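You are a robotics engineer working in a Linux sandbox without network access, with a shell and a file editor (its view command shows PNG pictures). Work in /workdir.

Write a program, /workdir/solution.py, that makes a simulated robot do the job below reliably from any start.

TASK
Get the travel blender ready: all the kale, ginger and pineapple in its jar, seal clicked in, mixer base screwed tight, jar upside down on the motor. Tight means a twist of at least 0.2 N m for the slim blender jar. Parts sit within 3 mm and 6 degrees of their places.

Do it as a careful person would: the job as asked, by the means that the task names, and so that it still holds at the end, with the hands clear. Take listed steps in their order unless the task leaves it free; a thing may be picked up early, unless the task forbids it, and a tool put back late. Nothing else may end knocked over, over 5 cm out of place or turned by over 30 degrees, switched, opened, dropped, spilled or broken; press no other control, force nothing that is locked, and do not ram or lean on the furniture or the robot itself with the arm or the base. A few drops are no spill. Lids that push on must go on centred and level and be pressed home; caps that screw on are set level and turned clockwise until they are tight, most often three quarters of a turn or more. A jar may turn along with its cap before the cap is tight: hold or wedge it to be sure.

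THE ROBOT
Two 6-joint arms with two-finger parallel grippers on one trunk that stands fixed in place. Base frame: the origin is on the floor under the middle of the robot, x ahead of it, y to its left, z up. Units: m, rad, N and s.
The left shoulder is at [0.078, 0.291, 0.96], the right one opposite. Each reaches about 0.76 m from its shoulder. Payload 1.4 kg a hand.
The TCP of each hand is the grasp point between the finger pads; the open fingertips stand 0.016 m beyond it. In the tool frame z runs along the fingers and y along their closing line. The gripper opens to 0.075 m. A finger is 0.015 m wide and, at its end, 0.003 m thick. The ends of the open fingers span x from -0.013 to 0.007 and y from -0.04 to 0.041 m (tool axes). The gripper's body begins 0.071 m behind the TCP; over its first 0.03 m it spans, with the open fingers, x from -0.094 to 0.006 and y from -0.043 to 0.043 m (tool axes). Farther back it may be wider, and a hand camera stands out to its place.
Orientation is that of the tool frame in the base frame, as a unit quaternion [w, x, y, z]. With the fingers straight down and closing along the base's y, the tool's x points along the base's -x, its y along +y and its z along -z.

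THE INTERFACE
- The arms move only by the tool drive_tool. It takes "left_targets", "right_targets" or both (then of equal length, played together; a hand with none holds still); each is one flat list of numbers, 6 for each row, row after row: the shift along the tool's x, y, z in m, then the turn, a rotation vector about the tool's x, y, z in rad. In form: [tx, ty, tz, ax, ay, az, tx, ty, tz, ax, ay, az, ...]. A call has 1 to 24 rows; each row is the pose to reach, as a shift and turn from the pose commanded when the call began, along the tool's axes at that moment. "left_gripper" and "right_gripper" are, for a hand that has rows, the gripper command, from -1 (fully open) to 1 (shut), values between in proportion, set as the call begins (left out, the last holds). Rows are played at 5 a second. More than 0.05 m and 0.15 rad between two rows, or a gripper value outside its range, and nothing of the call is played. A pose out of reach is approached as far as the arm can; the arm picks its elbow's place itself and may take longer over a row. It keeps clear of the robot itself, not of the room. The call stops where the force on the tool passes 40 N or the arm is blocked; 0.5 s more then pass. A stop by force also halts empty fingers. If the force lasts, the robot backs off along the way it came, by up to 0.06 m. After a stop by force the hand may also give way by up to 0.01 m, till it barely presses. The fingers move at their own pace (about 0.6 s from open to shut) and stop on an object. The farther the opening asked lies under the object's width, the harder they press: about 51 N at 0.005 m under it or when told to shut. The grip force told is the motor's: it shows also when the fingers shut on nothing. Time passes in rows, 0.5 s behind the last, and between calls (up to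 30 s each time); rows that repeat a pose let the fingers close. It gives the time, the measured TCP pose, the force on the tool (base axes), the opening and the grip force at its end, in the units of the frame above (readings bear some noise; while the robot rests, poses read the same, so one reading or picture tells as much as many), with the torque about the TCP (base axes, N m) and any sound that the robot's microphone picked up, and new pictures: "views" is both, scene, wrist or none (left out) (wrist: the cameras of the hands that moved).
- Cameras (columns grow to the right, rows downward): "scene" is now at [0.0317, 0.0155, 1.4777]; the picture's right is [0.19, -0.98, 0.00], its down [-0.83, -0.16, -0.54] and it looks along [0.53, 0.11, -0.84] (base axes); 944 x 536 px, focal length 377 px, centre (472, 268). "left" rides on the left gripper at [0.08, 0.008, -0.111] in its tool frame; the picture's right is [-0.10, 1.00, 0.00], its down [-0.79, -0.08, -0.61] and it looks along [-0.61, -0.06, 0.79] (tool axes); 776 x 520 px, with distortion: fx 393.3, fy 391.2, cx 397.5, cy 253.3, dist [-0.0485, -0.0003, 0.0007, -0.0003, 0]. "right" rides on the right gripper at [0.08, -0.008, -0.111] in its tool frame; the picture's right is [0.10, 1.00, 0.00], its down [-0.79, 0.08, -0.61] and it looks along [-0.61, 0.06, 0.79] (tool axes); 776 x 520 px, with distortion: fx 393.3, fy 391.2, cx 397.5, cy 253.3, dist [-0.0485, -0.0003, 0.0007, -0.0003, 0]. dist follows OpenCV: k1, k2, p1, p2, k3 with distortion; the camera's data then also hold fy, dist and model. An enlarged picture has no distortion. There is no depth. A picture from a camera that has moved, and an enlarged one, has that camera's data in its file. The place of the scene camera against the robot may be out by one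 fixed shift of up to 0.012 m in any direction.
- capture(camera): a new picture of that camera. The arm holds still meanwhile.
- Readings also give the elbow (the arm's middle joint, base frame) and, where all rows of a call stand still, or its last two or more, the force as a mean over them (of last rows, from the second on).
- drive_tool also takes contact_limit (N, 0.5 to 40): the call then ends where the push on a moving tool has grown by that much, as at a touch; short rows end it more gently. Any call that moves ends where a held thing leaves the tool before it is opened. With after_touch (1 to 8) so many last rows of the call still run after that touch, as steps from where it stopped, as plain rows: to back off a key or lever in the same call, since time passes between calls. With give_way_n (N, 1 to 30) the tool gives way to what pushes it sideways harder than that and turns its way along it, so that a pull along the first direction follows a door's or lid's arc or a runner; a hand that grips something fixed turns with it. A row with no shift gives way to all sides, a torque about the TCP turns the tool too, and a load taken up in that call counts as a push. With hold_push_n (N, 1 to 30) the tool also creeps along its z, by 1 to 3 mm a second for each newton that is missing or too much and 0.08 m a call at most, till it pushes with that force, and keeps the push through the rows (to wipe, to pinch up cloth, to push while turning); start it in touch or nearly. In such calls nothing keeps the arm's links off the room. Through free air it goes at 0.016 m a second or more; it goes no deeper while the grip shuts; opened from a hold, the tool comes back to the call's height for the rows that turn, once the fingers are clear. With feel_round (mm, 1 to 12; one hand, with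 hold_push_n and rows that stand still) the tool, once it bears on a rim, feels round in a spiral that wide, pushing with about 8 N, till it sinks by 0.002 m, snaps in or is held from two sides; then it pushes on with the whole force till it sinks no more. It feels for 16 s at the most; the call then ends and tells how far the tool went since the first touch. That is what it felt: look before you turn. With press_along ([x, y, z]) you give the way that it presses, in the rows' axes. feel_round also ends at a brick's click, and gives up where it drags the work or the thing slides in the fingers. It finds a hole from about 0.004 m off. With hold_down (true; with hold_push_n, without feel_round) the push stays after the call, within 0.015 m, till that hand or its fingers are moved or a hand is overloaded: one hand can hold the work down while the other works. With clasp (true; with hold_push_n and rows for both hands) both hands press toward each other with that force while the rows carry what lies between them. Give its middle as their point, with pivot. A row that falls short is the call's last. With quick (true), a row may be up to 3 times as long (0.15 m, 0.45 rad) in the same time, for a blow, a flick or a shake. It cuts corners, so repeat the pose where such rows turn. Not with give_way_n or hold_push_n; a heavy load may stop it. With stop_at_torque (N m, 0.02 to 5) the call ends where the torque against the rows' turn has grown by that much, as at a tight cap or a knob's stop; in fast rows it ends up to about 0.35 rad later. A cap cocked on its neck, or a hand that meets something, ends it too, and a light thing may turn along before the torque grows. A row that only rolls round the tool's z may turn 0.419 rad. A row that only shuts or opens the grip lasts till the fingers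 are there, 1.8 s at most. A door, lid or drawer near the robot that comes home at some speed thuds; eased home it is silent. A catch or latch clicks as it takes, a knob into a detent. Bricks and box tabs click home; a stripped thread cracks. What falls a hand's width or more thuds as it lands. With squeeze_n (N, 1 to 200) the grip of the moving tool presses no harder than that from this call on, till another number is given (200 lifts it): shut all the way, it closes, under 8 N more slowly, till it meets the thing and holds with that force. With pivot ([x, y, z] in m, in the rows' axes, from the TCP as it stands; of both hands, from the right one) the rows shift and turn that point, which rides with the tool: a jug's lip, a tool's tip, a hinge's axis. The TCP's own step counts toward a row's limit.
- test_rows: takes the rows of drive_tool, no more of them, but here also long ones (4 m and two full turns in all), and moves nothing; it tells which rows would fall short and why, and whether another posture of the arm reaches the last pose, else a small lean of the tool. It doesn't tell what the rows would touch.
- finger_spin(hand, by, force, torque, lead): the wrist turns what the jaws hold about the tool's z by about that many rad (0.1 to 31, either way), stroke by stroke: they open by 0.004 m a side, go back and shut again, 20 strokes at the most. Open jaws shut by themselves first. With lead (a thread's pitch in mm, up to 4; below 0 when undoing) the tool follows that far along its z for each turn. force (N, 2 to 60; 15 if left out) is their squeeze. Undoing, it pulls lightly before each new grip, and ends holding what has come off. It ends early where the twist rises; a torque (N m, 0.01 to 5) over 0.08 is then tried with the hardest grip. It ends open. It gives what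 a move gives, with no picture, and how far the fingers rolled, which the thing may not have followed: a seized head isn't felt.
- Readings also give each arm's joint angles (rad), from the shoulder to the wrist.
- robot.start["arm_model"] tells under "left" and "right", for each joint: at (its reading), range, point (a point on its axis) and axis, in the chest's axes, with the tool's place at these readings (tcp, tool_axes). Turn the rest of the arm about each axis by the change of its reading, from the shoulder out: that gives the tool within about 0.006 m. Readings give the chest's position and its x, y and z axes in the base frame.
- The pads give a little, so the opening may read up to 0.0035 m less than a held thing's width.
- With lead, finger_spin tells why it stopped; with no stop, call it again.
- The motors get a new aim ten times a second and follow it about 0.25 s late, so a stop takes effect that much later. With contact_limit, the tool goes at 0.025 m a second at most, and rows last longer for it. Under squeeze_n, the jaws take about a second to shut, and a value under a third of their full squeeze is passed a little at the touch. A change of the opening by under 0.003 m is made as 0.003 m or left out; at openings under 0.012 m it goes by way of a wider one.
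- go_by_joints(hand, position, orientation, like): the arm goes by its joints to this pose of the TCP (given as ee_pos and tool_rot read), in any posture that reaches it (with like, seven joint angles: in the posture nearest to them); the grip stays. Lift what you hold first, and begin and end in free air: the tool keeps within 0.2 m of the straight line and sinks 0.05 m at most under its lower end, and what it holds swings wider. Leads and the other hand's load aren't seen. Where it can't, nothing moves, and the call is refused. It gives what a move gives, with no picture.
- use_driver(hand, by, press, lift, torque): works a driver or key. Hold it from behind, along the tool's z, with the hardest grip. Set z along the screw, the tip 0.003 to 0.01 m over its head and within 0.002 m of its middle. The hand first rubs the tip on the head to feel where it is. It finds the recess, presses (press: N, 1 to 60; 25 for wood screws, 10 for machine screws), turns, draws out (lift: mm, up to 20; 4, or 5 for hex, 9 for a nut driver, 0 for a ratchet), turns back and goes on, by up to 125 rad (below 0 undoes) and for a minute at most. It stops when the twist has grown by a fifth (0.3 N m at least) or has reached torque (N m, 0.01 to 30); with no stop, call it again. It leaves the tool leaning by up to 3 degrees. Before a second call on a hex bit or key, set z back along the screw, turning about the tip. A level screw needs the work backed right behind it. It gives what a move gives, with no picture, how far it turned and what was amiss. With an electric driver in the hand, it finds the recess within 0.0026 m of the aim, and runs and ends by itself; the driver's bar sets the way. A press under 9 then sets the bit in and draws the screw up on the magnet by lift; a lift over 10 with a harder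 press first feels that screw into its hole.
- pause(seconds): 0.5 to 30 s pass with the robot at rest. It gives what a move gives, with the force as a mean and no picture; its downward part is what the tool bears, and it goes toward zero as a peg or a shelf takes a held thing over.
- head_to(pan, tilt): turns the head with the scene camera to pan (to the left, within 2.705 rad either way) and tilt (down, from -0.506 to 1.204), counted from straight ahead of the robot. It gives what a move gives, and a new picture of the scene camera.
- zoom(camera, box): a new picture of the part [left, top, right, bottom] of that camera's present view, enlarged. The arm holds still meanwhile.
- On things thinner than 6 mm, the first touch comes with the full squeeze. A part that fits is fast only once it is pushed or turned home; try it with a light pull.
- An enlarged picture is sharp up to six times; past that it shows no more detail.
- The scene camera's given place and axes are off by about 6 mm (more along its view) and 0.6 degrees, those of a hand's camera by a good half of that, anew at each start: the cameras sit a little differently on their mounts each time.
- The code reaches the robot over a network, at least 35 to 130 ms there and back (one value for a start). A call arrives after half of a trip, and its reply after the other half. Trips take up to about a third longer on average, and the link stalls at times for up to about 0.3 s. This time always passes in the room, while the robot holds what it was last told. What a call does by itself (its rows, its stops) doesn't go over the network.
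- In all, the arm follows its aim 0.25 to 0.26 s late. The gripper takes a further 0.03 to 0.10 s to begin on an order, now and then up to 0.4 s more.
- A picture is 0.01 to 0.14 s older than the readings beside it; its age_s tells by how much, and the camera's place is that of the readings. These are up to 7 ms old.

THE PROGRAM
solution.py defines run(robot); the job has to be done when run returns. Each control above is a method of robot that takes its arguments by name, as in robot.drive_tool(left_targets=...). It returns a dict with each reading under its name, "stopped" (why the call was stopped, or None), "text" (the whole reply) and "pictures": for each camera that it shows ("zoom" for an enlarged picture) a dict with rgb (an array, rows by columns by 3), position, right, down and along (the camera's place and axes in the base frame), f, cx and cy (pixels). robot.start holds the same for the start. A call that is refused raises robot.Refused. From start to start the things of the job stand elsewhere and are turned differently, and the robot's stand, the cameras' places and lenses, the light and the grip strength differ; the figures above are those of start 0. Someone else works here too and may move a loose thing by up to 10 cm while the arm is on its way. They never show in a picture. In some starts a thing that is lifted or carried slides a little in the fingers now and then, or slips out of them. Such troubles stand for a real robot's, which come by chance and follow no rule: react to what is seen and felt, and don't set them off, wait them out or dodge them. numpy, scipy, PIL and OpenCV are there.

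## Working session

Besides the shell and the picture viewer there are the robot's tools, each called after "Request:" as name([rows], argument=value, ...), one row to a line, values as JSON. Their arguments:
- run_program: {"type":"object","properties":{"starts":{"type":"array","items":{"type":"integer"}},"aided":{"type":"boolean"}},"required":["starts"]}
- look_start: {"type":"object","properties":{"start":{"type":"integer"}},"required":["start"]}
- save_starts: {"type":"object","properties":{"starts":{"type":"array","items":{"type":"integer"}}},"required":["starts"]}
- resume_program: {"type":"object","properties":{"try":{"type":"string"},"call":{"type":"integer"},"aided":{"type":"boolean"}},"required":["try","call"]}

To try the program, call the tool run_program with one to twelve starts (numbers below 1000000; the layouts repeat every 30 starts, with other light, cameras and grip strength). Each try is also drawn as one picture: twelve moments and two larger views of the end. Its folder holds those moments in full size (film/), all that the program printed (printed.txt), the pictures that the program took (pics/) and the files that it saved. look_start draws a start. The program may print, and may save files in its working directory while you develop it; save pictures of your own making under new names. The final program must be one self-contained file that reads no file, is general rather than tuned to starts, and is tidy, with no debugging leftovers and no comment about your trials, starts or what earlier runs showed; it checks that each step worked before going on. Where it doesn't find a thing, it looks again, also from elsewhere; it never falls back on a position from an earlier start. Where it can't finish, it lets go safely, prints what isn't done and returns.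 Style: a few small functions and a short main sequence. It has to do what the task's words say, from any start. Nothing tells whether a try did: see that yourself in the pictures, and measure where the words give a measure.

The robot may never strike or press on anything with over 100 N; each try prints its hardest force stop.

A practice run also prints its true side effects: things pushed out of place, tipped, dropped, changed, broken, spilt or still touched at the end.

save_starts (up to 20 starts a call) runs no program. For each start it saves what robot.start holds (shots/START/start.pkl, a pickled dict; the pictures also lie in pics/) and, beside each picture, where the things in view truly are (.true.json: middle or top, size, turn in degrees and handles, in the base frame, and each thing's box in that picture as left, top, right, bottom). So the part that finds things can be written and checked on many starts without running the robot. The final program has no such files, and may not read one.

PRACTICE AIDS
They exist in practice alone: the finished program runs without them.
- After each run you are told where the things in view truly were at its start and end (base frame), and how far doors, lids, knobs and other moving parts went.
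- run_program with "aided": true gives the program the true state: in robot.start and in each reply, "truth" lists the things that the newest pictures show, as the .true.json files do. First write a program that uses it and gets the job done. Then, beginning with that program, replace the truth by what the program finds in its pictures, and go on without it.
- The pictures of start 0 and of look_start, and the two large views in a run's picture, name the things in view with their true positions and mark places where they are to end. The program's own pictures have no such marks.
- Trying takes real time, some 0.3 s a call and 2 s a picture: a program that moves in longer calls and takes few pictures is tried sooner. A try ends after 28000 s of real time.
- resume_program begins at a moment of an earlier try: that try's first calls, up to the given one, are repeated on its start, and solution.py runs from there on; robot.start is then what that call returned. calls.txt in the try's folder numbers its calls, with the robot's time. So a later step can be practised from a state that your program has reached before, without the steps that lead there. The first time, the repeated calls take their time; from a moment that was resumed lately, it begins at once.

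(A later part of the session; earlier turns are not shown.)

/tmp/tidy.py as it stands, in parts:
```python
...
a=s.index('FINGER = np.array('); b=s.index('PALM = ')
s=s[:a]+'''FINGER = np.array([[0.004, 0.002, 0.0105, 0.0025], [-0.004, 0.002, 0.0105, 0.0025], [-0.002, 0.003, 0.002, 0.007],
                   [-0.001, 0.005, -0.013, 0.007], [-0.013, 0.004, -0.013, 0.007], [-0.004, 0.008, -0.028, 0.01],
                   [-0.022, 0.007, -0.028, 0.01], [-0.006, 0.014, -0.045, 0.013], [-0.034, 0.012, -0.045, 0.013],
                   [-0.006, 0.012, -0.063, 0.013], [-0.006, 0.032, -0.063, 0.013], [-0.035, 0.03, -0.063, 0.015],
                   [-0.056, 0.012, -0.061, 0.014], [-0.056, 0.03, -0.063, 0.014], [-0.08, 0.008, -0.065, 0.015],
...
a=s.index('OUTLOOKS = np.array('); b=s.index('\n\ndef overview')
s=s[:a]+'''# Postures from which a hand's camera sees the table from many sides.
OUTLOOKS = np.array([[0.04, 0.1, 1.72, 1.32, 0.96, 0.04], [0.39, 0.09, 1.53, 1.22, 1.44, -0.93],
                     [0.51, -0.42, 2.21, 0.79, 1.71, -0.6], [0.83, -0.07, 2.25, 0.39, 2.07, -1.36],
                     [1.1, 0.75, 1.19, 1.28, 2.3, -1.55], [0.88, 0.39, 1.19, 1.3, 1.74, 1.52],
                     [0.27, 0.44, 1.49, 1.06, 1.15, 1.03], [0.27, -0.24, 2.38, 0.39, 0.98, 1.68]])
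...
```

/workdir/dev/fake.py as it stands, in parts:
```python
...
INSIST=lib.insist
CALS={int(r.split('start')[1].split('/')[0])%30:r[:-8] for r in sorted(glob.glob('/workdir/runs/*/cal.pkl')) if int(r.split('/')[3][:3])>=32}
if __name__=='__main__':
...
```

Request:
run_program(starts=[1020,1023,1026,1029,1032,1035,1038,1041,1044,1047])

```text
start 1020: the program ran to its end; ended at 841 s after 458 calls; force stops 0; side effects: none; picture: runs/079_start1020/film.png
truly, at the start (base frame, m): small mixer base middle [0.503, -0.086, 0.758], turned 124.0 degrees; pineapple cube middle [0.374, 0.366, 0.752], turned 120.0 degrees; pineapple cube middle [0.477, 0.26, 0.752], turned 31.0 degrees; pineapple cube middle [0.412, -0.046, 0.752], turned 93.0 degrees; ginger nub middle [0.382, 0.032, 0.751], turned -90.0 degrees; kale wad middle [0.469, 0.066, 0.752], turned 38.0 degrees; kale wad middle [0.346, -0.004, 0.752], turned 98.0 degrees; kale wad middle [0.294, 0.064, 0.752], turned 127.0 degrees; seal ring middle [0.714, -0.105, 0.757], turned -28.0 degrees; slim blender jar middle [0.678, 0.04, 0.817], turned 115.0 degrees; small chopping board middle [0.339, 0.219, 0.746], turned -45.0 degrees; travel blender motor middle [0.548, 0.138, 0.791], turned -45.0 degrees; ginger shot pack middle [0.244, 0.477, 0.758], turned 43.0 degrees
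truly, at the end (base frame, m): small mixer base middle [0.549, 0.137, 0.84], turned 129.0 degrees; pineapple cube middle [0.553, 0.148, 0.942], turned 61.0 degrees; pineapple cube middle [0.543, 0.126, 0.907], turned -92.0 degrees; pineapple cube middle [0.548, 0.15, 0.887], turned -180.0 degrees; ginger nub middle [0.542, 0.152, 0.911], turned 176.0 degrees; kale wad middle [0.556, 0.147, 0.861], turned 136.0 degrees; kale wad middle [0.543, 0.126, 0.868], turned -21.0 degrees; kale wad middle [0.562, 0.142, 0.919], turned -158.0 degrees; seal ring middle [0.549, 0.137, 0.842], turned 156.0 degrees; slim blender jar middle [0.549, 0.137, 0.922], turned 17.0 degrees
truly, parts that move: green mailer right lid wing turns from 90 (shut) to 0 (open) degrees: 0 at the start, 0 to 0 on the way, 0 at the end; green mailer back wall turns from 90 (shut) to 0 (open) degrees: -0 at the start, -0 to -0 on the way, -0 at the end; green mailer tuck flap turns from 90 (shut) to 0 (open) degrees: 0 at the start, 0 to 0 on the way, 0 at the end; green mailer right inner wall turns from 90 (shut) to 0 (open) degrees: 0 at the start, 0 to 0 on the way, 0 at the end; green mailer right back ear turns from 90 (shut) to 0 (open) degrees: 0 at the start, 0 to 0 on the way, 0 at the end; green mailer right wall top turns from 90 (shut) to 0 (open) degrees: 0 at the start, 0 to 0 on the way, 0 at the end; green mailer lid turns from 90 (shut) to 0 (open) degrees: -0 at the start, -0 to -0 on the way, -0 at the end

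start 1023: the program ran to its end; ended at 743 s after 408 calls; force stops 0; side effects: none; picture: runs/079_start1023/film.png
truly, at the start (base frame, m): small mixer base middle [0.49, 0.01, 0.758], turned 35.0 degrees; pineapple cube middle [0.274, 0.294, 0.764], turned -68.0 degrees; pineapple cube middle [0.424, 0.384, 0.752], turned 151.0 degrees; pineapple cube middle [0.427, 0.054, 0.752], turned 9.0 degrees; ginger nub middle [0.488, 0.359, 0.751], turned 168.0 degrees; kale wad middle [0.311, 0.144, 0.752], turned 3.0 degrees; kale wad middle [0.281, 0.443, 0.752], turned 167.0 degrees; kale wad middle [0.383, 0.103, 0.752], turned -86.0 degrees; seal ring middle [0.679, -0.023, 0.757], turned -45.0 degrees; slim blender jar middle [0.577, 0.061, 0.817], turned 148.0 degrees; small chopping board middle [0.341, 0.274, 0.746], turned -47.0 degrees; ginger shot pack middle [0.244, 0.548, 0.758], turned 43.0 degrees; travel blender motor middle [0.548, 0.209, 0.791], turned -45.0 degrees; green mailer right lid wing middle [0.151, 0.611, 0.741], turned to 0.0 degrees (shut 90.0, open 0.0); green mailer middle [-0.024, 0.57, 0.741], turned -45.0 degrees; green mailer front wall middle [-0.078, 0.516, 0.741], turned to 0.0 degrees (shut 90.0, open 0.0)
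truly, at the end (base frame, m): small mixer base middle [0.548, 0.209, 0.84], turned 170.0 degrees; pineapple cube middle [0.544, 0.22, 0.942], turned -16.0 degrees; pineapple cube middle [0.558, 0.206, 0.897], turned -44.0 degrees; pineapple cube middle [0.541, 0.2, 0.864], turned 150.0 degrees; ginger nub middle [0.554, 0.221, 0.864], turned -7.0 degrees; kale wad middle [0.533, 0.206, 0.907], turned -77.0 degrees; kale wad middle [0.553, 0.221, 0.92], turned 15.0 degrees; kale wad middle [0.541, 0.221, 0.885], turned 143.0 degrees; seal ring middle [0.548, 0.209, 0.842], turned -147.0 degrees; slim blender jar middle [0.548, 0.209, 0.922], turned -163.0 degrees
truly, parts that move: green mailer right lid wing turns from 90 (shut) to 0 (open) degrees: 0 at the start, 0 to 0 on the way, 0 at the end; green mailer front wall turns from 90 (shut) to 0 (open) degrees: 0 at the start, 0 to 0 on the way, 0 at the end; green mailer right outer wall turns from 90 (shut) to 0 (open) degrees: 0 at the start, 0 to 0 on the way, 0 at the end; green mailer right back ear turns from 90 (shut) to 0 (open) degrees: 0 at the start, 0 to 0 on the way, 0 at the end; green mailer lid turns from 90 (shut) to 0 (open) degrees: -0 at the start, -0 to -0 on the way, -0 at the end; green mailer right inner wall turns from 90 (shut) to 0 (open) degrees: 0 at the start, 0 to 0 on the way, 0 at the end; green mailer right wall top turns from 90 (shut) to 0 (open) degrees: 0 at the start, 0 to 0 on the way, 0 at the end

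start 1026: the program ran to its end; ended at 847 s after 440 calls; force stops 0; side effects: none; picture: runs/079_start1026/film.png
truly, at the start (base frame, m): small mixer base middle [0.309, -0.044, 0.758], turned 104.0 degrees; pineapple cube middle [0.39, -0.021, 0.752], turned -119.0 degrees; pineapple cube middle [0.267, 0.024, 0.752], turned 68.0 degrees; pineapple cube middle [0.422, 0.052, 0.752], turned 159.0 degrees; ginger nub middle [0.509, -0.062, 0.751], turned 107.0 degrees; kale wad middle [0.386, 0.272, 0.752], turned -5.0 degrees; kale wad middle [0.473, -0.004, 0.752], turned 11.0 degrees; kale wad middle [0.581, 0.143, 0.752], turned -106.0 degrees; seal ring middle [0.58, -0.211, 0.757], turned -16.0 degrees; slim blender jar middle [0.588, 0.008, 0.817], turned 141.0 degrees; small chopping board middle [0.304, 0.184, 0.746], turned -45.0 degrees; travel blender motor middle [0.513, 0.103, 0.791], turned -45.0 degrees; ginger shot pack middle [0.209, 0.442, 0.758], turned 43.0 degrees
truly, at the end (base frame, m): small mixer base middle [0.512, 0.102, 0.84], turned 5.0 degrees; pineapple cube middle [0.524, 0.101, 0.925], turned -110.0 degrees; pineapple cube middle [0.502, 0.107, 0.948], turned 52.0 degrees; pineapple cube middle [0.522, 0.103, 0.882], turned -131.0 degrees; ginger nub middle [0.505, 0.117, 0.927], turned -95.0 degrees; kale wad middle [0.523, 0.093, 0.951], turned -101.0 degrees; kale wad middle [0.508, 0.114, 0.905], turned 107.0 degrees; kale wad middle [0.509, 0.112, 0.862], turned -152.0 degrees; seal ring middle [0.512, 0.102, 0.842], turned -102.0 degrees; slim blender jar middle [0.512, 0.102, 0.922], turned 79.0 degrees
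truly, parts that move: green mailer right lid wing turns from 90 (shut) to 0 (open) degrees: 0 at the start, 0 to 0 on the way, 0 at the end; green mailer lid turns from 90 (shut) to 0 (open) degrees: -0 at the start, -0 to -0 on the way, -0 at the end; green mailer right back ear turns from 90 (shut) to 0 (open) degrees: 0 at the start, 0 to 0 on the way, 0 at the end; green mailer tuck flap turns from 90 (shut) to 0 (open) degrees: 0 at the start, 0 to 0 on the way, 0 at the end; green mailer right inner wall turns from 90 (shut) to 0 (open) degrees: 0 at the start, 0 to 0 on the way, 0 at the end; green mailer right wall top turns from 90 (shut) to 0 (open) degrees: 0 at the start, 0 to 0 on the way, 0 at the end; green mailer right outer wall turns from 90 (shut) to 0 (open) degrees: 0 at the start, 0 to 0 on the way, 0 at the end
Trying again: the left hand lost its hold.

start 1029: the program ran to its end; ended at 797 s after 425 calls; force stops 0; side effects: none; picture: runs/079_start1029/film.png
truly, at the start (base frame, m): small mixer base middle [0.513, 0.042, 0.758], turned -9.0 degrees; pineapple cube middle [0.268, 0.317, 0.764], turned -72.0 degrees; pineapple cube middle [0.448, 0.344, 0.752], turned -77.0 degrees; pineapple cube middle [0.424, 0.414, 0.752], turned -69.0 degrees; ginger nub middle [0.293, 0.152, 0.751], turned -91.0 degrees; kale wad middle [0.306, 0.382, 0.764], turned -45.0 degrees; kale wad middle [0.489, 0.316, 0.752], turned 174.0 degrees; kale wad middle [0.389, 0.091, 0.752], turned -107.0 degrees; seal ring middle [0.649, -0.08, 0.757], turned -76.0 degrees; slim blender jar middle [0.649, 0.138, 0.817], turned 153.0 degrees; small chopping board middle [0.333, 0.293, 0.746], turned -50.0 degrees; travel blender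 motor middle [0.548, 0.209, 0.791], turned -45.0 degrees; ginger shot pack middle [0.244, 0.548, 0.758], turned 43.0 degrees; leaflet middle [0.692, 0.335, 0.873], turned -43.0 degrees; green mailer right back ear middle [0.105, 0.547, 0.741], turned to 0.0 degrees (shut 90.0, open 0.0); green mailer right outer wall middle [0.056, 0.49, 0.741], turned to 0.0 degrees (shut 90.0, open 0.0)
truly, at the end (base frame, m): small mixer base middle [0.548, 0.208, 0.84], turned 173.0 degrees; pineapple cube middle [0.536, 0.206, 0.961], turned 9.0 degrees; pineapple cube middle [0.548, 0.22, 0.894], turned 177.0 degrees; pineapple cube middle [0.544, 0.219, 0.917], turned 19.0 degrees; ginger nub middle [0.532, 0.208, 0.937], turned -83.0 degrees; kale wad middle [0.556, 0.211, 0.941], turned -110.0 degrees; kale wad middle [0.561, 0.205, 0.871], turned 165.0 degrees; kale wad middle [0.539, 0.219, 0.87], turned -144.0 degrees; seal ring middle [0.548, 0.208, 0.842], turned 78.0 degrees; slim blender jar middle [0.548, 0.208, 0.922], turned -20.0 degrees
truly, parts that move: green mailer right back ear turns from 90 (shut) to 0 (open) degrees: 0 at the start, 0 to 0 on the way, 0 at the end; green mailer right outer wall turns from 90 (shut) to 0 (open) degrees: 0 at the start, 0 to 0 on the way, 0 at the end; green mailer right lid wing turns from 90 (shut) to 0 (open) degrees: 0 at the start, 0 to 0 on the way, 0 at the end; green mailer right inner wall turns from 90 (shut) to 0 (open) degrees: 0 at the start, 0 to 0 on the way, 0 at the end; green mailer right wall top turns from 90 (shut) to 0 (open) degrees: 0 at the start, 0 to 0 on the way, 0 at the end
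Trying again: the fingers did not close on the base.

start 1032: the program ran to its end; ended at 839 s after 432 calls; force stops 0; side effects: none; picture: runs/079_start1032/film.png
truly, at the start (base frame, m): small mixer base middle [0.505, -0.16, 0.758], turned -91.0 degrees; pineapple cube middle [0.263, 0.31, 0.752], turned -163.0 degrees; pineapple cube middle [0.525, 0.199, 0.752], turned 106.0 degrees; pineapple cube middle [0.361, -0.112, 0.752], turned -158.0 degrees; ginger nub middle [0.403, 0.263, 0.751], turned -6.0 degrees; kale wad middle [0.351, -0.027, 0.752], turned -142.0 degrees; kale wad middle [0.448, 0.211, 0.752], turned 169.0 degrees; kale wad middle [0.42, -0.048, 0.752], turned 155.0 degrees; seal ring middle [0.647, -0.087, 0.757], turned -56.0 degrees; slim blender jar middle [0.679, 0.013, 0.817], turned 141.0 degrees; ginger shot pack middle [0.244, 0.407, 0.758], turned 43.0 degrees; green mailer right lid wing middle [0.151, 0.47, 0.741], turned to 0.0 degrees (shut 90.0, open 0.0); leaflet middle [0.257, 0.71, 0.873], turned -45.0 degrees; green mailer tuck flap middle [0.134, 0.586, 0.741], turned to 0.0 degrees (shut 90.0, open 0.0); green mailer lid middle [0.083, 0.536, 0.741], turned to -0.0 degrees (shut 90.0, open 0.0); green mailer back wall middle [0.03, 0.483, 0.741], turned to -0.0 degrees (shut 90.0, open 0.0)
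truly, at the end (base frame, m): small mixer base middle [0.549, 0.067, 0.84], turned 138.0 degrees; pineapple cube middle [0.56, 0.068, 0.934], turned -179.0 degrees; pineapple cube middle [0.556, 0.074, 0.865], turned 48.0 degrees; pineapple cube middle [0.559, 0.061, 0.912], turned 170.0 degrees; ginger nub middle [0.534, 0.065, 0.933], turned 157.0 degrees; kale wad middle [0.55, 0.054, 0.886], turned 130.0 degrees; kale wad middle [0.536, 0.072, 0.911], turned -106.0 degrees; kale wad middle [0.549, 0.081, 0.89], turned -180.0 degrees; seal ring middle [0.549, 0.067, 0.842], turned 175.0 degrees; slim blender jar middle [0.549, 0.067, 0.922], turned -51.0 degrees
truly, parts that move: green mailer right lid wing turns from 90 (shut) to 0 (open) degrees: 0 at the start, 0 to 0 on the way, 0 at the end; green mailer tuck flap turns from 90 (shut) to 0 (open) degrees: 0 at the start, 0 to 0 on the way, 0 at the end; green mailer lid turns from 90 (shut) to 0 (open) degrees: -0 at the start, -0 to -0 on the way, -0 at the end; green mailer back wall turns from 90 (shut) to 0 (open) degrees: -0 at the start, -0 to -0 on the way, -0 at the end; green mailer right inner wall turns from 90 (shut) to 0 (open) degrees: 0 at the start, 0 to 0 on the way, 0 at the end; green mailer left lid wing turns from 90 (shut) to 0 (open) degrees: 0 at the start, 0 to 0 on the way, 0 at the end; green mailer right back ear turns from 90 (shut) to 0 (open) degrees: 0 at the start, 0 to 0 on the way, 0 at the end; green mailer right wall top turns from 90 (shut) to 0 (open) degrees: 0 at the start, 0 to 0 on the way, 0 at the end
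Trying again: the left hand lost its hold.
Trying again: the left hand lost its hold.

start 1035: the program ran to its end; ended at 804 s after 419 calls; force stops 0; side effects: none; picture: runs/079_start1035/film.png
truly, at the start (base frame, m): small mixer base middle [0.504, 0.02, 0.758], turned -63.0 degrees; pineapple cube middle [0.23, 0.27, 0.764], turned -69.0 degrees; pineapple cube middle [0.421, 0.293, 0.752], turned 83.0 degrees; pineapple cube middle [0.315, 0.182, 0.764], turned -53.0 degrees; ginger nub middle [0.617, 0.156, 0.751], turned 50.0 degrees; kale wad middle [0.389, 0.058, 0.752], turned 115.0 degrees; kale wad middle [0.269, 0.117, 0.752], turned -113.0 degrees; kale wad middle [0.415, 0.106, 0.752], turned -165.0 degrees; seal ring middle [0.619, -0.097, 0.757], turned -83.0 degrees; slim blender jar middle [0.646, 0.089, 0.817], turned 154.0 degrees; small chopping board middle [0.297, 0.25, 0.746], turned -48.0 degrees; travel blender motor middle [0.513, 0.173, 0.791], turned -45.0 degrees; ginger shot pack middle [0.209, 0.513, 0.758], turned 43.0 degrees; leaflet middle [0.619, 0.391, 0.873], turned -51.0 degrees; green mailer right back ear middle [0.07, 0.512, 0.741], turned to 0.0 degrees (shut 90.0, open 0.0); drying rest middle [0.619, -0.097, 0.747], turned -83.0 degrees
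truly, at the end (base frame, m): small mixer base middle [0.512, 0.173, 0.84], turned -164.0 degrees; pineapple cube middle [0.514, 0.183, 0.867], turned 173.0 degrees; pineapple cube middle [0.513, 0.162, 0.902], turned -166.0 degrees; pineapple cube middle [0.513, 0.185, 0.946], turned 85.0 degrees; ginger nub middle [0.499, 0.18, 0.888], turned -172.0 degrees; kale wad middle [0.519, 0.185, 0.895], turned 17.0 degrees; kale wad middle [0.525, 0.172, 0.926], turned -128.0 degrees; kale wad middle [0.504, 0.185, 0.915], turned -177.0 degrees; seal ring middle [0.512, 0.173, 0.842], turned -151.0 degrees; slim blender jar middle [0.512, 0.173, 0.922], turned 34.0 degrees
truly, parts that move: green mailer right back ear turns from 90 (shut) to 0 (open) degrees: 0 at the start, 0 to 0 on the way, 0 at the end; green mailer right lid wing turns from 90 (shut) to 0 (open) degrees: 0 at the start, 0 to 0 on the way, 0 at the end; green mailer right inner wall turns from 90 (shut) to 0 (open) degrees: 0 at the start, 0 to 0 on the way, 0 at the end; green mailer right wall top turns from 90 (shut) to 0 (open) degrees: 0 at the start, 0 to 0 on the way, 0 at the end; green mailer right outer wall turns from 90 (shut) to 0 (open) degrees: 0 at the start, 0 to 0 on the way, 0 at the end

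start 1038: the program ran to its end; ended at 1006 s after 505 calls; force stops 0; side effects: none; picture: runs/079_start1038/film.png
truly, at the start (base frame, m): small mixer base middle [0.553, -0.58, 0.758], turned -56.0 degrees; pineapple cube middle [0.292, -0.087, 0.764], turned -106.0 degrees; pineapple cube middle [0.238, -0.443, 0.752], turned 145.0 degrees; pineapple cube middle [0.199, -0.533, 0.752], turned 135.0 degrees; ginger nub middle [0.455, -0.059, 0.751], turned -73.0 degrees; kale wad middle [0.361, -0.056, 0.764], turned -80.0 degrees; kale wad middle [0.473, -0.132, 0.752], turned -93.0 degrees; kale wad middle [0.303, -0.351, 0.752], turned -116.0 degrees; seal ring middle [0.251, -0.634, 0.757], turned -93.0 degrees; slim blender jar middle [0.371, -0.532, 0.817], turned 82.0 degrees; green mailer middle [0.286, 0.27, 0.741], turned -90.0 degrees; green mailer back wall middle [0.363, 0.27, 0.741], turned to -0.0 degrees (shut 90.0, open 0.0); green mailer left outer wall middle [0.286, 0.383, 0.741], turned to -0.0 degrees (shut 90.0, open 0.0); green mailer left back ear middle [0.361, 0.377, 0.741], turned to 0.0 degrees (shut 90.0, open 0.0); green mailer front wall middle [0.21, 0.27, 0.741], turned to 0.0 degrees (shut 90.0, open 0.0); green mailer left wall top middle [0.286, 0.41, 0.741], turned to 0.0 degrees (shut 90.0, open 0.0)
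truly, at the end (base frame, m): small mixer base middle [0.434, -0.39, 0.84], turned 0.0 degrees; pineapple cube middle [0.421, -0.391, 0.885], turned 85.0 degrees; pineapple cube middle [0.422, -0.396, 0.955], turned 116.0 degrees; pineapple cube middle [0.425, -0.4, 0.909], turned 140.0 degrees; ginger nub middle [0.426, -0.379, 0.861], turned -177.0 degrees; kale wad middle [0.444, -0.398, 0.886], turned 175.0 degrees; kale wad middle [0.432, -0.4, 0.863], turned 110.0 degrees; kale wad middle [0.421, -0.398, 0.932], turned 130.0 degrees; seal ring middle [0.434, -0.39, 0.842], turned -173.0 degrees; slim blender jar middle [0.434, -0.39, 0.922], turned -55.0 degrees
truly, parts that move: green mailer back wall turns from 90 (shut) to 0 (open) degrees: -0 at the start, -0 to -0 on the way, -0 at the end; green mailer left outer wall turns from 90 (shut) to 0 (open) degrees: -0 at the start, -0 to -0 on the way, -0 at the end; green mailer left back ear turns from 90 (shut) to 0 (open) degrees: 0 at the start, 0 to 0 on the way, 0 at the end; green mailer front wall turns from 90 (shut) to 0 (open) degrees: 0 at the start, 0 to 0 on the way, 0 at the end; green mailer left wall top turns from 90 (shut) to 0 (open) degrees: 0 at the start, 0 to 0 on the way, 0 at the end; green mailer right outer wall turns from 90 (shut) to 0 (open) degrees: 0 at the start, 0 to 0 on the way, 0 at the end; green mailer right back ear turns from 90 (shut) to 0 (open) degrees: 0 at the start, 0 to 0 on the way, 0 at the end; green mailer right wall top turns from 90 (shut) to 0 (open) degrees: 0 at the start, 0 to 0 on the way, 0 at the end
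Trying again: the right hand lost its hold.
Trying again: the right hand lost its hold.

start 1041: the program ran to its end; ended at 797 s after 422 calls; force stops 0; side effects: none; picture: runs/079_start1041/film.png
truly, at the start (base frame, m): small mixer base middle [0.495, -0.145, 0.758], turned -73.0 degrees; pineapple cube middle [0.369, -0.072, 0.752], turned 154.0 degrees; pineapple cube middle [0.406, 0.24, 0.752], turned 123.0 degrees; pineapple cube middle [0.561, 0.164, 0.752], turned -173.0 degrees; ginger nub middle [0.53, -0.049, 0.751], turned 47.0 degrees; kale wad middle [0.292, 0.317, 0.752], turned -45.0 degrees; kale wad middle [0.425, -0.002, 0.752], turned 177.0 degrees; kale wad middle [0.289, 0.002, 0.752], turned 12.0 degrees; seal ring middle [0.73, -0.124, 0.757], turned -20.0 degrees; slim blender jar middle [0.657, -0.007, 0.817], turned 105.0 degrees; small chopping board middle [0.339, 0.148, 0.746], turned -45.0 degrees; travel blender motor middle [0.548, 0.067, 0.791], turned -45.0 degrees; ginger shot pack middle [0.244, 0.407, 0.758], turned 43.0 degrees
truly, at the end (base frame, m): small mixer base middle [0.549, 0.067, 0.84], turned -75.0 degrees; pineapple cube middle [0.556, 0.076, 0.909], turned -34.0 degrees; pineapple cube middle [0.548, 0.079, 0.956], turned 23.0 degrees; pineapple cube middle [0.548, 0.067, 0.887], turned 95.0 degrees; ginger nub middle [0.554, 0.081, 0.864], turned 9.0 degrees; kale wad middle [0.554, 0.081, 0.933], turned 132.0 degrees; kale wad middle [0.552, 0.055, 0.866], turned -157.0 degrees; kale wad middle [0.539, 0.057, 0.913], turned -135.0 degrees; seal ring middle [0.549, 0.067, 0.842], turned -27.0 degrees; slim blender jar middle [0.549, 0.067, 0.922], turned 80.0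 degrees
truly, parts that move: green mailer lid turns from 90 (shut) to 0 (open) degrees: -0 at the start, -0 to -0 on the way, -0 at the end; green mailer tuck flap turns from 90 (shut) to 0 (open) degrees: 0 at the start, 0 to 0 on the way, 0 at the end; green mailer right inner wall turns from 90 (shut) to 0 (open) degrees: 0 at the start, 0 to 0 on the way, 0 at the end; green mailer right wall top turns from 90 (shut) to 0 (open) degrees: 0 at the start, 0 to 0 on the way, 0 at the end; green mailer right outer wall turns from 90 (shut) to 0 (open) degrees: 0 at the start, 0 to 0 on the way, 0 at the end; green mailer right lid wing turns from 90 (shut) to 0 (open) degrees: 0 at the start, 0 to 0 on the way, 0 at the end; green mailer left lid wing turns from 90 (shut) to 0 (open) degrees: 0 at the start, 0 to 0 on the way, 0 at the end; green mailer right front ear turns from 90 (shut) to 0 (open) degrees: -0 at the start, -0 to -0 on the way, -0 at the end

start 1044: the program ran to its end; ended at 729 s after 383 calls; force stops 0; side effects: none; picture: runs/079_start1044/film.png
truly, at the start (base frame, m): small mixer base middle [0.262, 0.022, 0.758], turned 51.0 degrees; pineapple cube middle [0.24, 0.177, 0.764], turned -66.0 degrees; pineapple cube middle [0.503, -0.04, 0.752], turned -50.0 degrees; pineapple cube middle [0.632, 0.054, 0.752], turned 77.0 degrees; ginger nub middle [0.253, 0.351, 0.751], turned -118.0 degrees; kale wad middle [0.218, 0.074, 0.752], turned -5.0 degrees; kale wad middle [0.407, -0.076, 0.752], turned -153.0 degrees; kale wad middle [0.445, 0.213, 0.752], turned 16.0 degrees; seal ring middle [0.545, -0.184, 0.757], turned -58.0 degrees; slim blender jar middle [0.569, -0.064, 0.817], turned 145.0 degrees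; small chopping board middle [0.307, 0.16, 0.746], turned -45.0 degrees; travel blender motor middle [0.513, 0.103, 0.791], turned -45.0 degrees; drying rest middle [0.545, -0.184, 0.747], turned -58.0 degrees; ginger shot pack middle [0.209, 0.442, 0.758], turned 43.0 degrees
truly, at the end (base frame, m): small mixer base middle [0.513, 0.103, 0.84], turned -50.0 degrees; pineapple cube middle [0.503, 0.106, 0.952], turned -113.0 degrees; pineapple cube middle [0.522, 0.111, 0.887], turned 46.0 degrees; pineapple cube middle [0.52, 0.111, 0.864], turned -32.0 degrees; ginger nub middle [0.52, 0.119, 0.963], turned 148.0 degrees; kale wad middle [0.526, 0.098, 0.951], turned 58.0 degrees; kale wad middle [0.522, 0.113, 0.91], turned 62.0 degrees; kale wad middle [0.519, 0.117, 0.934], turned -113.0 degrees; seal ring middle [0.513, 0.103, 0.842], turned -49.0 degrees; slim blender jar middle [0.513, 0.103, 0.922], turned 7.0 degrees
truly, parts that move: green mailer right lid wing turns from 90 (shut) to 0 (open) degrees: 0 at the start, 0 to 0 on the way, 0 at the end; green mailer lid turns from 90 (shut) to 0 (open) degrees: -0 at the start, -0 to -0 on the way, -0 at the end; green mailer back wall turns from 90 (shut) to 0 (open) degrees: -0 at the start, -0 to -0 on the way, -0 at the end; green mailer tuck flap turns from 90 (shut) to 0 (open) degrees: 0 at the start, 0 to 0 on the way, 0 at the end; green mailer right inner wall turns from 90 (shut) to 0 (open) degrees: 0 at the start, 0 to 0 on the way, 0 at the end; green mailer right wall top turns from 90 (shut) to 0 (open) degrees: 0 at the start, 0 to 0 on the way, 0 at the end; green mailer right back ear turns from 90 (shut) to 0 (open) degrees: 0 at the start, 0 to 0 on the way, 0 at the end

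start 1047: the program ran to its end; ended at 862 s after 455 calls; force stops 0; side effects: none; picture: runs/079_start1047/film.png
truly, at the start (base frame, m): small mixer base middle [0.364, 0.007, 0.758], turned 2.0 degrees; pineapple cube middle [0.382, 0.342, 0.752], turned 92.0 degrees; pineapple cube middle [0.446, -0.021, 0.752], turned 48.0 degrees; pineapple cube middle [0.502, -0.116, 0.752], turned -16.0 degrees; ginger nub middle [0.499, 0.05, 0.751], turned 86.0 degrees; kale wad middle [0.265, 0.387, 0.752], turned -41.0 degrees; kale wad middle [0.483, 0.301, 0.752], turned 7.0 degrees; kale wad middle [0.389, 0.226, 0.764], turned -65.0 degrees; seal ring middle [0.602, -0.177, 0.757], turned -62.0 degrees; slim blender jar middle [0.68, 0.052, 0.817], turned 114.0 degrees; small chopping board middle [0.339, 0.219, 0.746], turned -45.0 degrees; travel blender motor middle [0.548, 0.138, 0.791], turned -45.0 degrees; ginger shot pack middle [0.244, 0.477, 0.758], turned 43.0 degrees; drying rest middle [0.602, -0.177, 0.747], turned -62.0 degrees
truly, at the end (base frame, m): small mixer base middle [0.549, 0.138, 0.84], turned 144.0 degrees; pineapple cube middle [0.543, 0.148, 0.952], turned -32.0 degrees; pineapple cube middle [0.559, 0.142, 0.879], turned -136.0 degrees; pineapple cube middle [0.553, 0.145, 0.905], turned 57.0 degrees; ginger nub middle [0.553, 0.151, 0.858], turned 8.0 degrees; kale wad middle [0.558, 0.128, 0.953], turned 140.0 degrees; kale wad middle [0.536, 0.141, 0.925], turned 33.0 degrees; kale wad middle [0.56, 0.139, 0.931], turned 87.0 degrees; seal ring middle [0.549, 0.138, 0.842], turned 119.0 degrees; slim blender jar middle [0.549, 0.138, 0.922], turned 2.0 degrees
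truly, parts that move: green mailer right lid wing turns from 90 (shut) to 0 (open) degrees: 0 at the start, 0 to 0 on the way, 0 at the end; green mailer back wall turns from 90 (shut) to 0 (open) degrees: -0 at the start, -0 to -0 on the way, -0 at the end; green mailer lid turns from 90 (shut) to 0 (open) degrees: -0 at the start, -0 to -0 on the way, -0 at the end; green mailer right inner wall turns from 90 (shut) to 0 (open) degrees: 0 at the start, 0 to 0 on the way, 0 at the end; green mailer right wall top turns from 90 (shut) to 0 (open) degrees: 0 at the start, 0 to 0 on the way, 0 at the end; green mailer right back ear turns from 90 (shut) to 0 (open) degrees: 0 at the start, 0 to 0 on the way, 0 at the end; green mailer right outer wall turns from 90 (shut) to 0 (open) degrees: 0 at the start, 0 to 0 on the way, 0 at the end
Trying again: the right hand lost its hold.
Trying again: the left arm cannot reach.
```

View /workdir/runs/079_start1047/film.png

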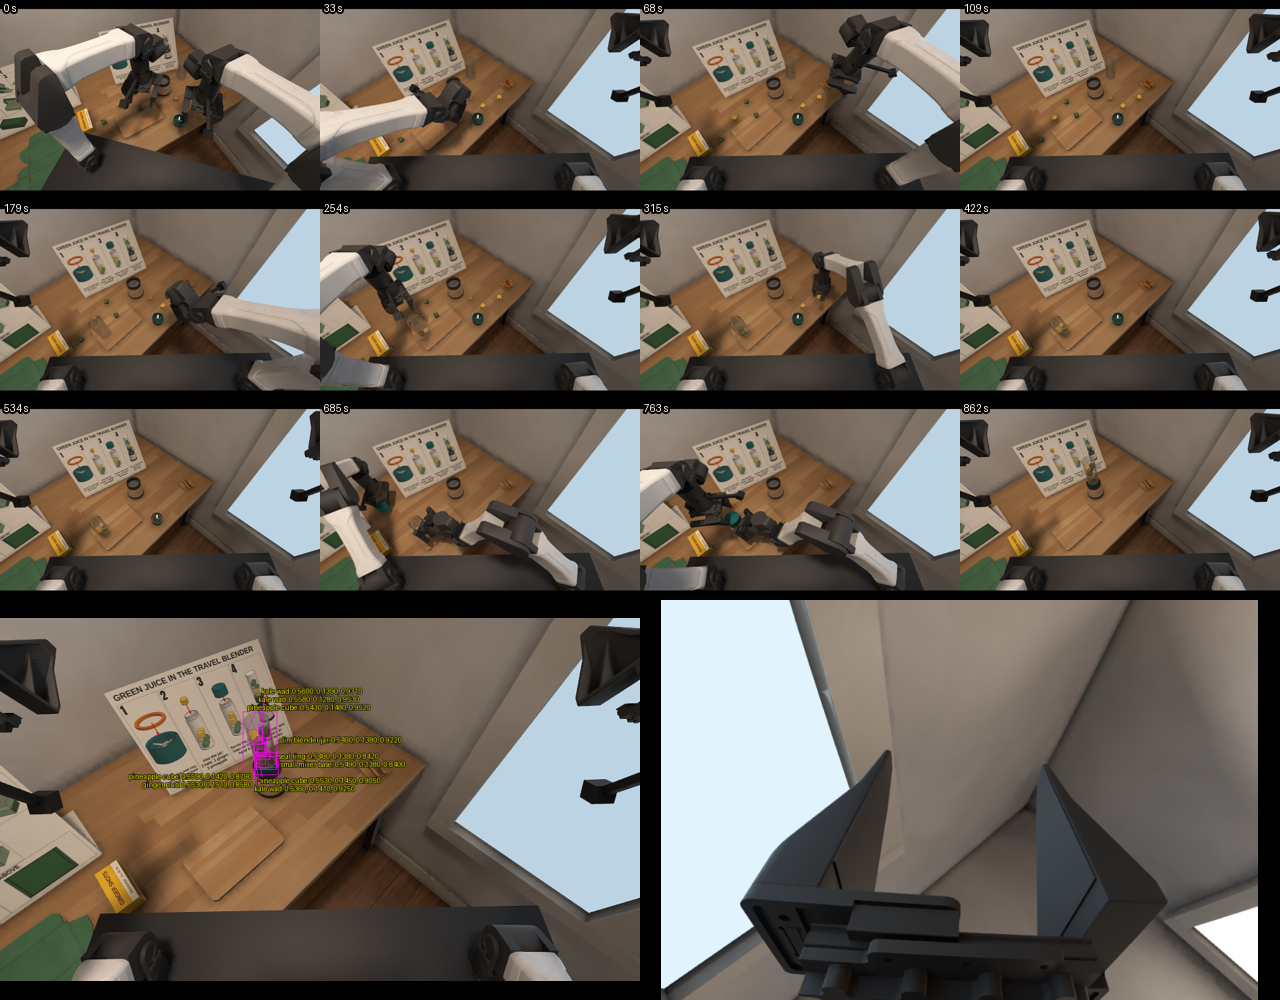

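```bash
cd /workdir/runs; ls 079_start1047 079_start1047/film; head -c 1500 079_start1047/calls.txt; echo; for d in 079_*; do echo $d; grep -n -i "left the tool\|thud\|crack\|snap\|click" $d/calls.txt | cut -c1-220 | head -12; done
```

```text
079_start1047:
calls.txt
film
film.png
pics
printed.txt
solution.py

079_start1047/film:
00_0s.png
01_33s.png
02_68s.png
03_109s.png
04_179s.png
05_254s.png
06_315s.png
07_422s.png
08_534s.png
09_685s.png
10_763s.png
11_862s.png
1 3.9 s drive_tool
2 8.0 s drive_tool
3 9.3 s head_to
4 9.3 s capture
5 9.4 s zoom
6 9.5 s zoom
7 9.6 s zoom
8 9.7 s zoom
9 19.5 s drive_tool
10 19.6 s capture
11 24.8 s drive_tool
12 24.9 s capture
13 28.3 s drive_tool
14 28.3 s capture
15 32.9 s drive_tool
16 32.9 s capture
17 36.7 s drive_tool
18 36.7 s capture
19 44.5 s drive_tool
20 45.7 s drive_tool
21 45.7 s capture
22 49.1 s drive_tool
23 49.1 s capture
24 53.4 s drive_tool
25 53.4 s capture
26 60.2 s drive_tool
27 64.0 s drive_tool
28 64.0 s capture
29 68.0 s drive_tool
30 68.1 s capture
31 71.5 s drive_tool
32 71.6 s capture
33 75.4 s drive_tool
34 75.4 s capture
35 79.5 s drive_tool
36 79.5 s capture
37 87.8 s drive_tool
38 89.0 s drive_tool
39 89.0 s capture
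40 92.4 s drive_tool
41 92.5 s capture
42 96.6 s drive_tool
43 96.6 s capture
44 103.0 s drive_tool
45 109.3 s pause
46 109.4 s capture
47 109.5 s zoom
48 109.6 s zoom
49 109.7 s zoom
50 109.8 s zoom
51 132.8 s drive_tool
52 132.8 s capture
53 135.0 s zoom
54 137.4 s drive_tool
55 138.2 s drive_tool
56 138.9 s drive_tool
57 140.1 s drive_tool
58 141.2 s drive_tool
59 145.5 s drive_tool
60 148.5 s drive_tool
61 151.4 s drive_tool
62 154.4 s drive_tool
63 155.3 s drive_tool
64 157.1 s drive_tool
65 162.0 s drive_tool
66 162.0 s capture
67 162.1 s zoom
68 162.2 s zoom
69 162.3 s zoom
70 162.4 s zoom
71 179.1 s drive_tool
72 179.1 s capture
73 185.8 s drive_tool
74 192.7 s drive_tool
75 194.4 s drive_tool
76 194.5 s capture
77 202.7 s drive_tool
78 204.2 s drive_t
079_start1020
079_start1023
079_start1026
079_start1029
079_start1032
079_start1035
079_start1038
079_start1041
079_start1044
079_start1047
```

```bash
cd /workdir/runs; cat > /workdir/dev/ends.py <<'EOF'
import sys,glob,cv2,numpy as np,os
ims=[]
for d in sorted(glob.glob('/workdir/runs/%s_*'%sys.argv[1])):
    f=sorted(glob.glob(d+'/pics/*zoom*.png'),key=lambda p:int(os.path.basename(p).split('_')[0]))[-1]
    im=cv2.imread(f); h,w=im.shape[:2]; im=im[:,w//2-h*2//5:w//2+h*2//5]; im=cv2.resize(np.clip(im*1.5,0,255).astype(np.uint8),(300,375),interpolation=cv2.INTER_AREA)
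    cv2.putText(im,d.split('start')[-1],(4,18),0,0.6,(255,0,255),2); ims.append(im)
n=5 if len(ims)<=10 else 6
ims+=[0*ims[0]]*(-len(ims)%n)
cv2.imwrite('/workdir/pics/a.png',np.vstack([np.hstack(ims[i:i+n]) for i in range(0,len(ims),n)]))
EOF
python3 /workdir/dev/ends.py 079; ls 079_start1047/pics | tail -5; ls 079_start1047/pics | wc -l; for s in 1026 1029 1032 1038 1047; do echo $s; grep -n pause 079_start$s/calls.txt | tr '\n' ';'; echo; done
```

```text
489_left.png
490_zoom.json
490_zoom.png
498_zoom.json
498_zoom.png
290
1026
45:45 110.1 s pause;219:219 446.1 s pause;254:254 510.8 s pause;307:307 603.7 s pause;396:396 764.9 s pause;
1029
45:45 105.9 s pause;203:203 390.4 s pause;218:218 419.8 s pause;274:274 520.1 s pause;378:378 712.7 s pause;
1032
45:45 115.7 s pause;200:200 402.0 s pause;251:251 483.2 s pause;287:287 554.1 s pause;311:311 604.4 s pause;391:391 761.1 s pause;
1038
45:45 116.9 s pause;209:209 416.7 s pause;283:283 550.3 s pause;382:382 742.0 s pause;416:416 810.3 s pause;455:455 899.8 s pause;
1047
45:45 109.3 s pause;215:215 421.7 s pause;261:261 497.9 s pause;278:278 529.1 s pause;305:305 587.5 s pause;408:408 780.4 s pause;
```

View /workdir/pics/a.png

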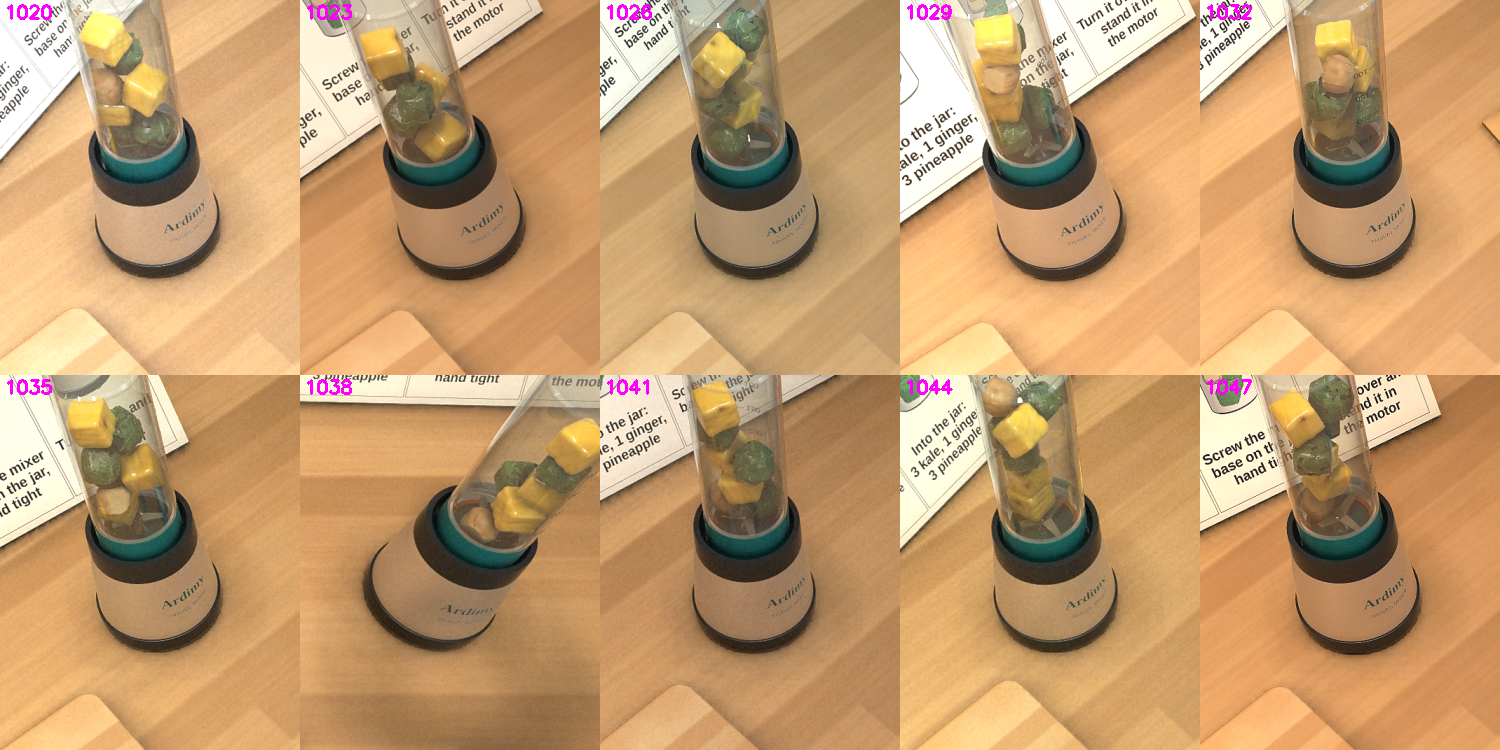

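```bash
cd /workdir/runs; cat /workdir/dev/sheet.py; cat 079_start1047/pics/490_zoom.json | head -c 600; echo; ls 079_start1047/pics | grep png | tr '\n' ' ' | cut -c1-2500; echo; sed -n '215,305p' 079_start1047/calls.txt | awk '{printf "%s:%s ",$1,$4}'
```

```text
"""sheet.py run:from-to ... -> pics/a.png with the kept views (whole pictures or crops)"""
import sys; from views import *; import data
ims=[];labels=[]; size=int(sys.argv[1]); r=float(sys.argv[2])
for a in sys.argv[3:]:
    run,*rng=a.split(':'); rng=rng or ['0-9999']; want=rng[1:] ; lo,hi=map(int,(rng[0].split('-')*2)[:2])
    for d in views(run):
        if lo<=d['n']<=hi and d['label']!='sight' and (not want or d['kind'] in want or d['label'] in want):
            v=view(d); dist=norm(d['T'][:3,3]-v.T[:3,3])
            ims.append(data.crop(v,d['kind'],d['T'],size,r=v.f[0]*r/dist if r else None)); labels.append('%s %d %s'%(d['run'][9:],d['n'],d['label']))
data.save('a',ims,min(len(ims),1600//size),labels); print(len(ims))
{"position": [0.0334, -0.0002, 1.4778], "right": [-0.0016, -1.0, 0.0], "down": [-0.8413, 0.0014, -0.5406], "along": [0.5406, -0.0009, -0.8413], "f": 1331.3, "cx": 754.0, "cy": 586.2, "age_s": 0.047}
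000_left.png 000_right.png 000_scene.png 004_scene.png 005_scene.png 006_zoom.png 007_zoom.png 008_zoom.png 009_zoom.png 012_left.png 015_left.png 017_left.png 020_left.png 022_left.png 026_left.png 028_left.png 031_left.png 035_right.png 038_right.png 040_right.png 043_right.png 045_right.png 049_right.png 051_right.png 054_right.png 059_scene.png 060_zoom.png 061_zoom.png 062_zoom.png 063_zoom.png 066_left.png 067_zoom.png 083_scene.png 084_zoom.png 085_zoom.png 086_zoom.png 087_zoom.png 090_right.png 095_left.png 101_left.png 102_zoom.png 111_left.png 112_zoom.png 119_left.png 120_zoom.png 129_left.png 130_zoom.png 137_left.png 138_zoom.png 146_left.png 147_zoom.png 157_left.png 158_zoom.png 164_left.png 165_zoom.png 174_right.png 175_zoom.png 187_right.png 188_zoom.png 196_right.png 197_zoom.png 209_right.png 210_zoom.png 219_left.png 220_zoom.png 232_left.png 233_zoom.png 239_scene.png 240_zoom.png 241_zoom.png 242_zoom.png 243_zoom.png 245_right.png 248_scene.png 249_zoom.png 250_zoom.png 251_zoom.png 252_zoom.png 253_zoom.png 256_right.png 259_right.png 260_zoom.png 266_right.png 267_zoom.png 268_right.png 269_zoom.png 278_left.png 279_zoom.png 280_left.png 282_left.png 283_zoom.png 298_scene.png 299_zoom.png 300_zoom.png 301_zoom.png 302_zoom.png 305_right.png 306_zoom.png 316_scene.png 317_zoom.png 318_zoom.png 319_zoom.png 320_zoom.png 323_right.png 324_zoom.png 335_right.png 336_zoom.png 339_right.png 340_left.png 341_zoom.png 344_right.png 345_zoom.png 355_scene.png 356_zoom.png 357_zoom.png 358_zoom.png 359_zoom.png 361_right.png 362_zoom.png 373_right.png 374_zoom.png 376_right.png 377_left.png 378_zoom.png 390_right.png 391_zoom.png 401_left.png 402_zoom.png 452_scene.png 453_zoom.png 454_zoom.png 455_zoom.png 456_zoom.png 458_right.png 459_zoom.png 472_right.png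 473_zoom.png 475_right.png 476_left.png 477_zoom.png 487_left.png 488_zoom.png 489_left.png 490_zoom.png 498_zoom.png 

215:pause 216:capture 217:zoom 218:zoom 219:zoom 220:zoom 221:zoom 222:drive_tool 223:drive_tool 224:capture 225:drive_tool 226:capture 227:zoom 228:drive_tool 229:drive_tool 230:drive_tool 231:drive_tool 232:drive_tool 233:capture 234:zoom 235:capture 236:zoom 237:drive_tool 238:drive_tool 239:drive_tool 240:drive_tool 241:drive_tool 242:drive_tool 243:drive_tool 244:capture 245:zoom 246:capture 247:drive_tool 248:capture 249:zoom 250:drive_tool 251:drive_tool 252:drive_tool 253:drive_tool 254:drive_tool 255:drive_tool 256:drive_tool 257:drive_tool 258:drive_tool 259:drive_tool 260:drive_tool 261:pause 262:drive_tool 263:capture 264:zoom 265:zoom 266:zoom 267:zoom 268:drive_tool 269:drive_tool 270:capture 271:zoom 272:drive_tool 273:drive_tool 274:drive_tool 275:drive_tool 276:drive_tool 277:drive_tool 278:pause 279:drive_tool 280:capture 281:zoom 282:zoom 283:zoom 284:zoom 285:drive_tool 286:drive_tool 287:capture 288:zoom 289:drive_tool 290:drive_tool 291:drive_tool 292:drive_tool 293:drive_tool 294:drive_tool 295:drive_tool 296:drive_tool 297:drive_tool 298:capture 299:zoom 300:drive_tool 301:drive_tool 302:capture 303:capture 304:zoom 305:pause 
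```

```bash
cat > /workdir/dev/mont.py <<'EOF'
"""mont.py cols width run:name,name ..."""
import sys,glob,cv2,numpy as np
n,w=int(sys.argv[1]),int(sys.argv[2]); ims=[]
for a in sys.argv[3:]:
    run,names=a.split(':'); d=glob.glob('/workdir/runs/*'+run)[-1]
    for k in names.split(','):
        f=glob.glob('%s/pics/%03d_*.png'%(d,int(k)))[0]; im=cv2.imread(f)
        im=cv2.resize(np.clip(im*1.5,0,255).astype(np.uint8),(w,int(w*0.62)),interpolation=cv2.INTER_AREA)
        cv2.putText(im,run[-4:]+' '+f.split('/')[-1][:-4],(4,16),0,0.5,(255,0,255),2); ims.append(im)
ims+=[0*ims[0]]*(-len(ims)%n)
cv2.imwrite('/workdir/pics/a.png',np.vstack([np.hstack(ims[i:i+n]) for i in range(0,len(ims),n)]))
EOF
cd /workdir/runs; python3 /workdir/dev/mont.py 4 390 079_start1047:305,306,316,323,335,336,339,340,341,344,345,355; for s in 1026 1029 1032 1038; do echo $s; ls 079_start$s/pics | grep png | sed 's/.png//' | awk -F_ '$1>225' | tr '\n' ' ' ; echo; done
```

```text
1026
234_right 235_zoom 243_left 244_zoom 256_scene 257_zoom 258_zoom 259_zoom 260_zoom 263_left 264_zoom 273_left 274_zoom 281_scene 282_zoom 283_zoom 284_zoom 285_zoom 287_right 290_scene 291_zoom 292_zoom 293_zoom 294_zoom 295_zoom 298_right 300_right 301_zoom 308_right 309_zoom 310_right 311_zoom 325_left 326_zoom 327_left 329_left 330_zoom 347_scene 348_zoom 349_zoom 350_zoom 351_zoom 354_right 355_zoom 363_right 364_zoom 367_right 368_left 369_zoom 379_right 380_zoom 388_left 389_zoom 440_scene 441_zoom 442_zoom 443_zoom 444_zoom 446_right 447_zoom 456_right 457_zoom 459_right 460_left 461_zoom 471_left 472_zoom 473_left 474_zoom 483_zoom 
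1029
226_zoom 227_zoom 228_zoom 231_left 236_scene 237_zoom 238_zoom 239_zoom 240_zoom 243_left 244_zoom 253_scene 254_zoom 255_zoom 256_zoom 257_zoom 258_zoom 261_right 264_right 265_zoom 274_right 275_zoom 276_right 277_zoom 291_left 292_zoom 293_left 296_left 297_zoom 312_scene 313_zoom 314_zoom 315_zoom 316_zoom 319_right 320_zoom 332_right 333_zoom 336_right 337_left 338_zoom 349_right 350_zoom 363_left 364_zoom 421_scene 422_zoom 423_zoom 424_zoom 425_zoom 427_right 428_zoom 436_right 437_zoom 439_right 440_left 441_zoom 453_left 454_zoom 455_left 456_zoom 468_zoom 
1032
226_zoom 227_zoom 229_left 232_scene 233_zoom 234_zoom 235_zoom 236_zoom 237_zoom 240_right 243_right 244_zoom 252_right 253_zoom 254_right 255_zoom 266_right 267_zoom 268_right 271_right 272_zoom 287_scene 288_zoom 289_zoom 290_zoom 291_zoom 294_right 295_zoom 306_right 307_zoom 310_right 311_left 312_zoom 325_scene 326_zoom 327_zoom 328_zoom 329_zoom 332_left 333_zoom 341_right 342_zoom 354_scene 355_zoom 356_zoom 357_zoom 358_zoom 361_left 362_zoom 371_right 372_zoom 380_left 381_zoom 434_scene 435_zoom 436_zoom 437_zoom 438_zoom 440_right 441_zoom 447_right 448_zoom 450_right 451_left 452_zoom 463_left 464_zoom 465_left 466_zoom 474_zoom 
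1038
231_scene 232_zoom 233_zoom 234_zoom 235_zoom 237_left 240_scene 241_zoom 242_zoom 243_zoom 244_zoom 247_right 248_zoom 267_scene 268_zoom 269_zoom 270_zoom 271_zoom 272_zoom 275_right 278_right 279_zoom 286_right 287_zoom 288_right 289_zoom 299_right 300_zoom 301_right 304_right 305_zoom 320_scene 321_zoom 322_zoom 323_zoom 324_zoom 326_left 327_zoom 337_left 338_zoom 341_left 342_right 343_zoom 358_left 359_zoom 369_right 370_zoom 424_scene 425_zoom 426_zoom 427_zoom 428_zoom 430_left 431_zoom 441_left 442_zoom 444_left 445_right 447_zoom 460_scene 461_zoom 462_zoom 463_zoom 464_zoom 466_left 467_zoom 480_left 481_zoom 484_left 485_right 486_zoom 501_scene 502_zoom 503_zoom 504_zoom 505_zoom 507_left 508_zoom 517_left 518_zoom 522_left 523_right 524_zoom 534_right 535_zoom 536_right 537_zoom 550_zoom 
```

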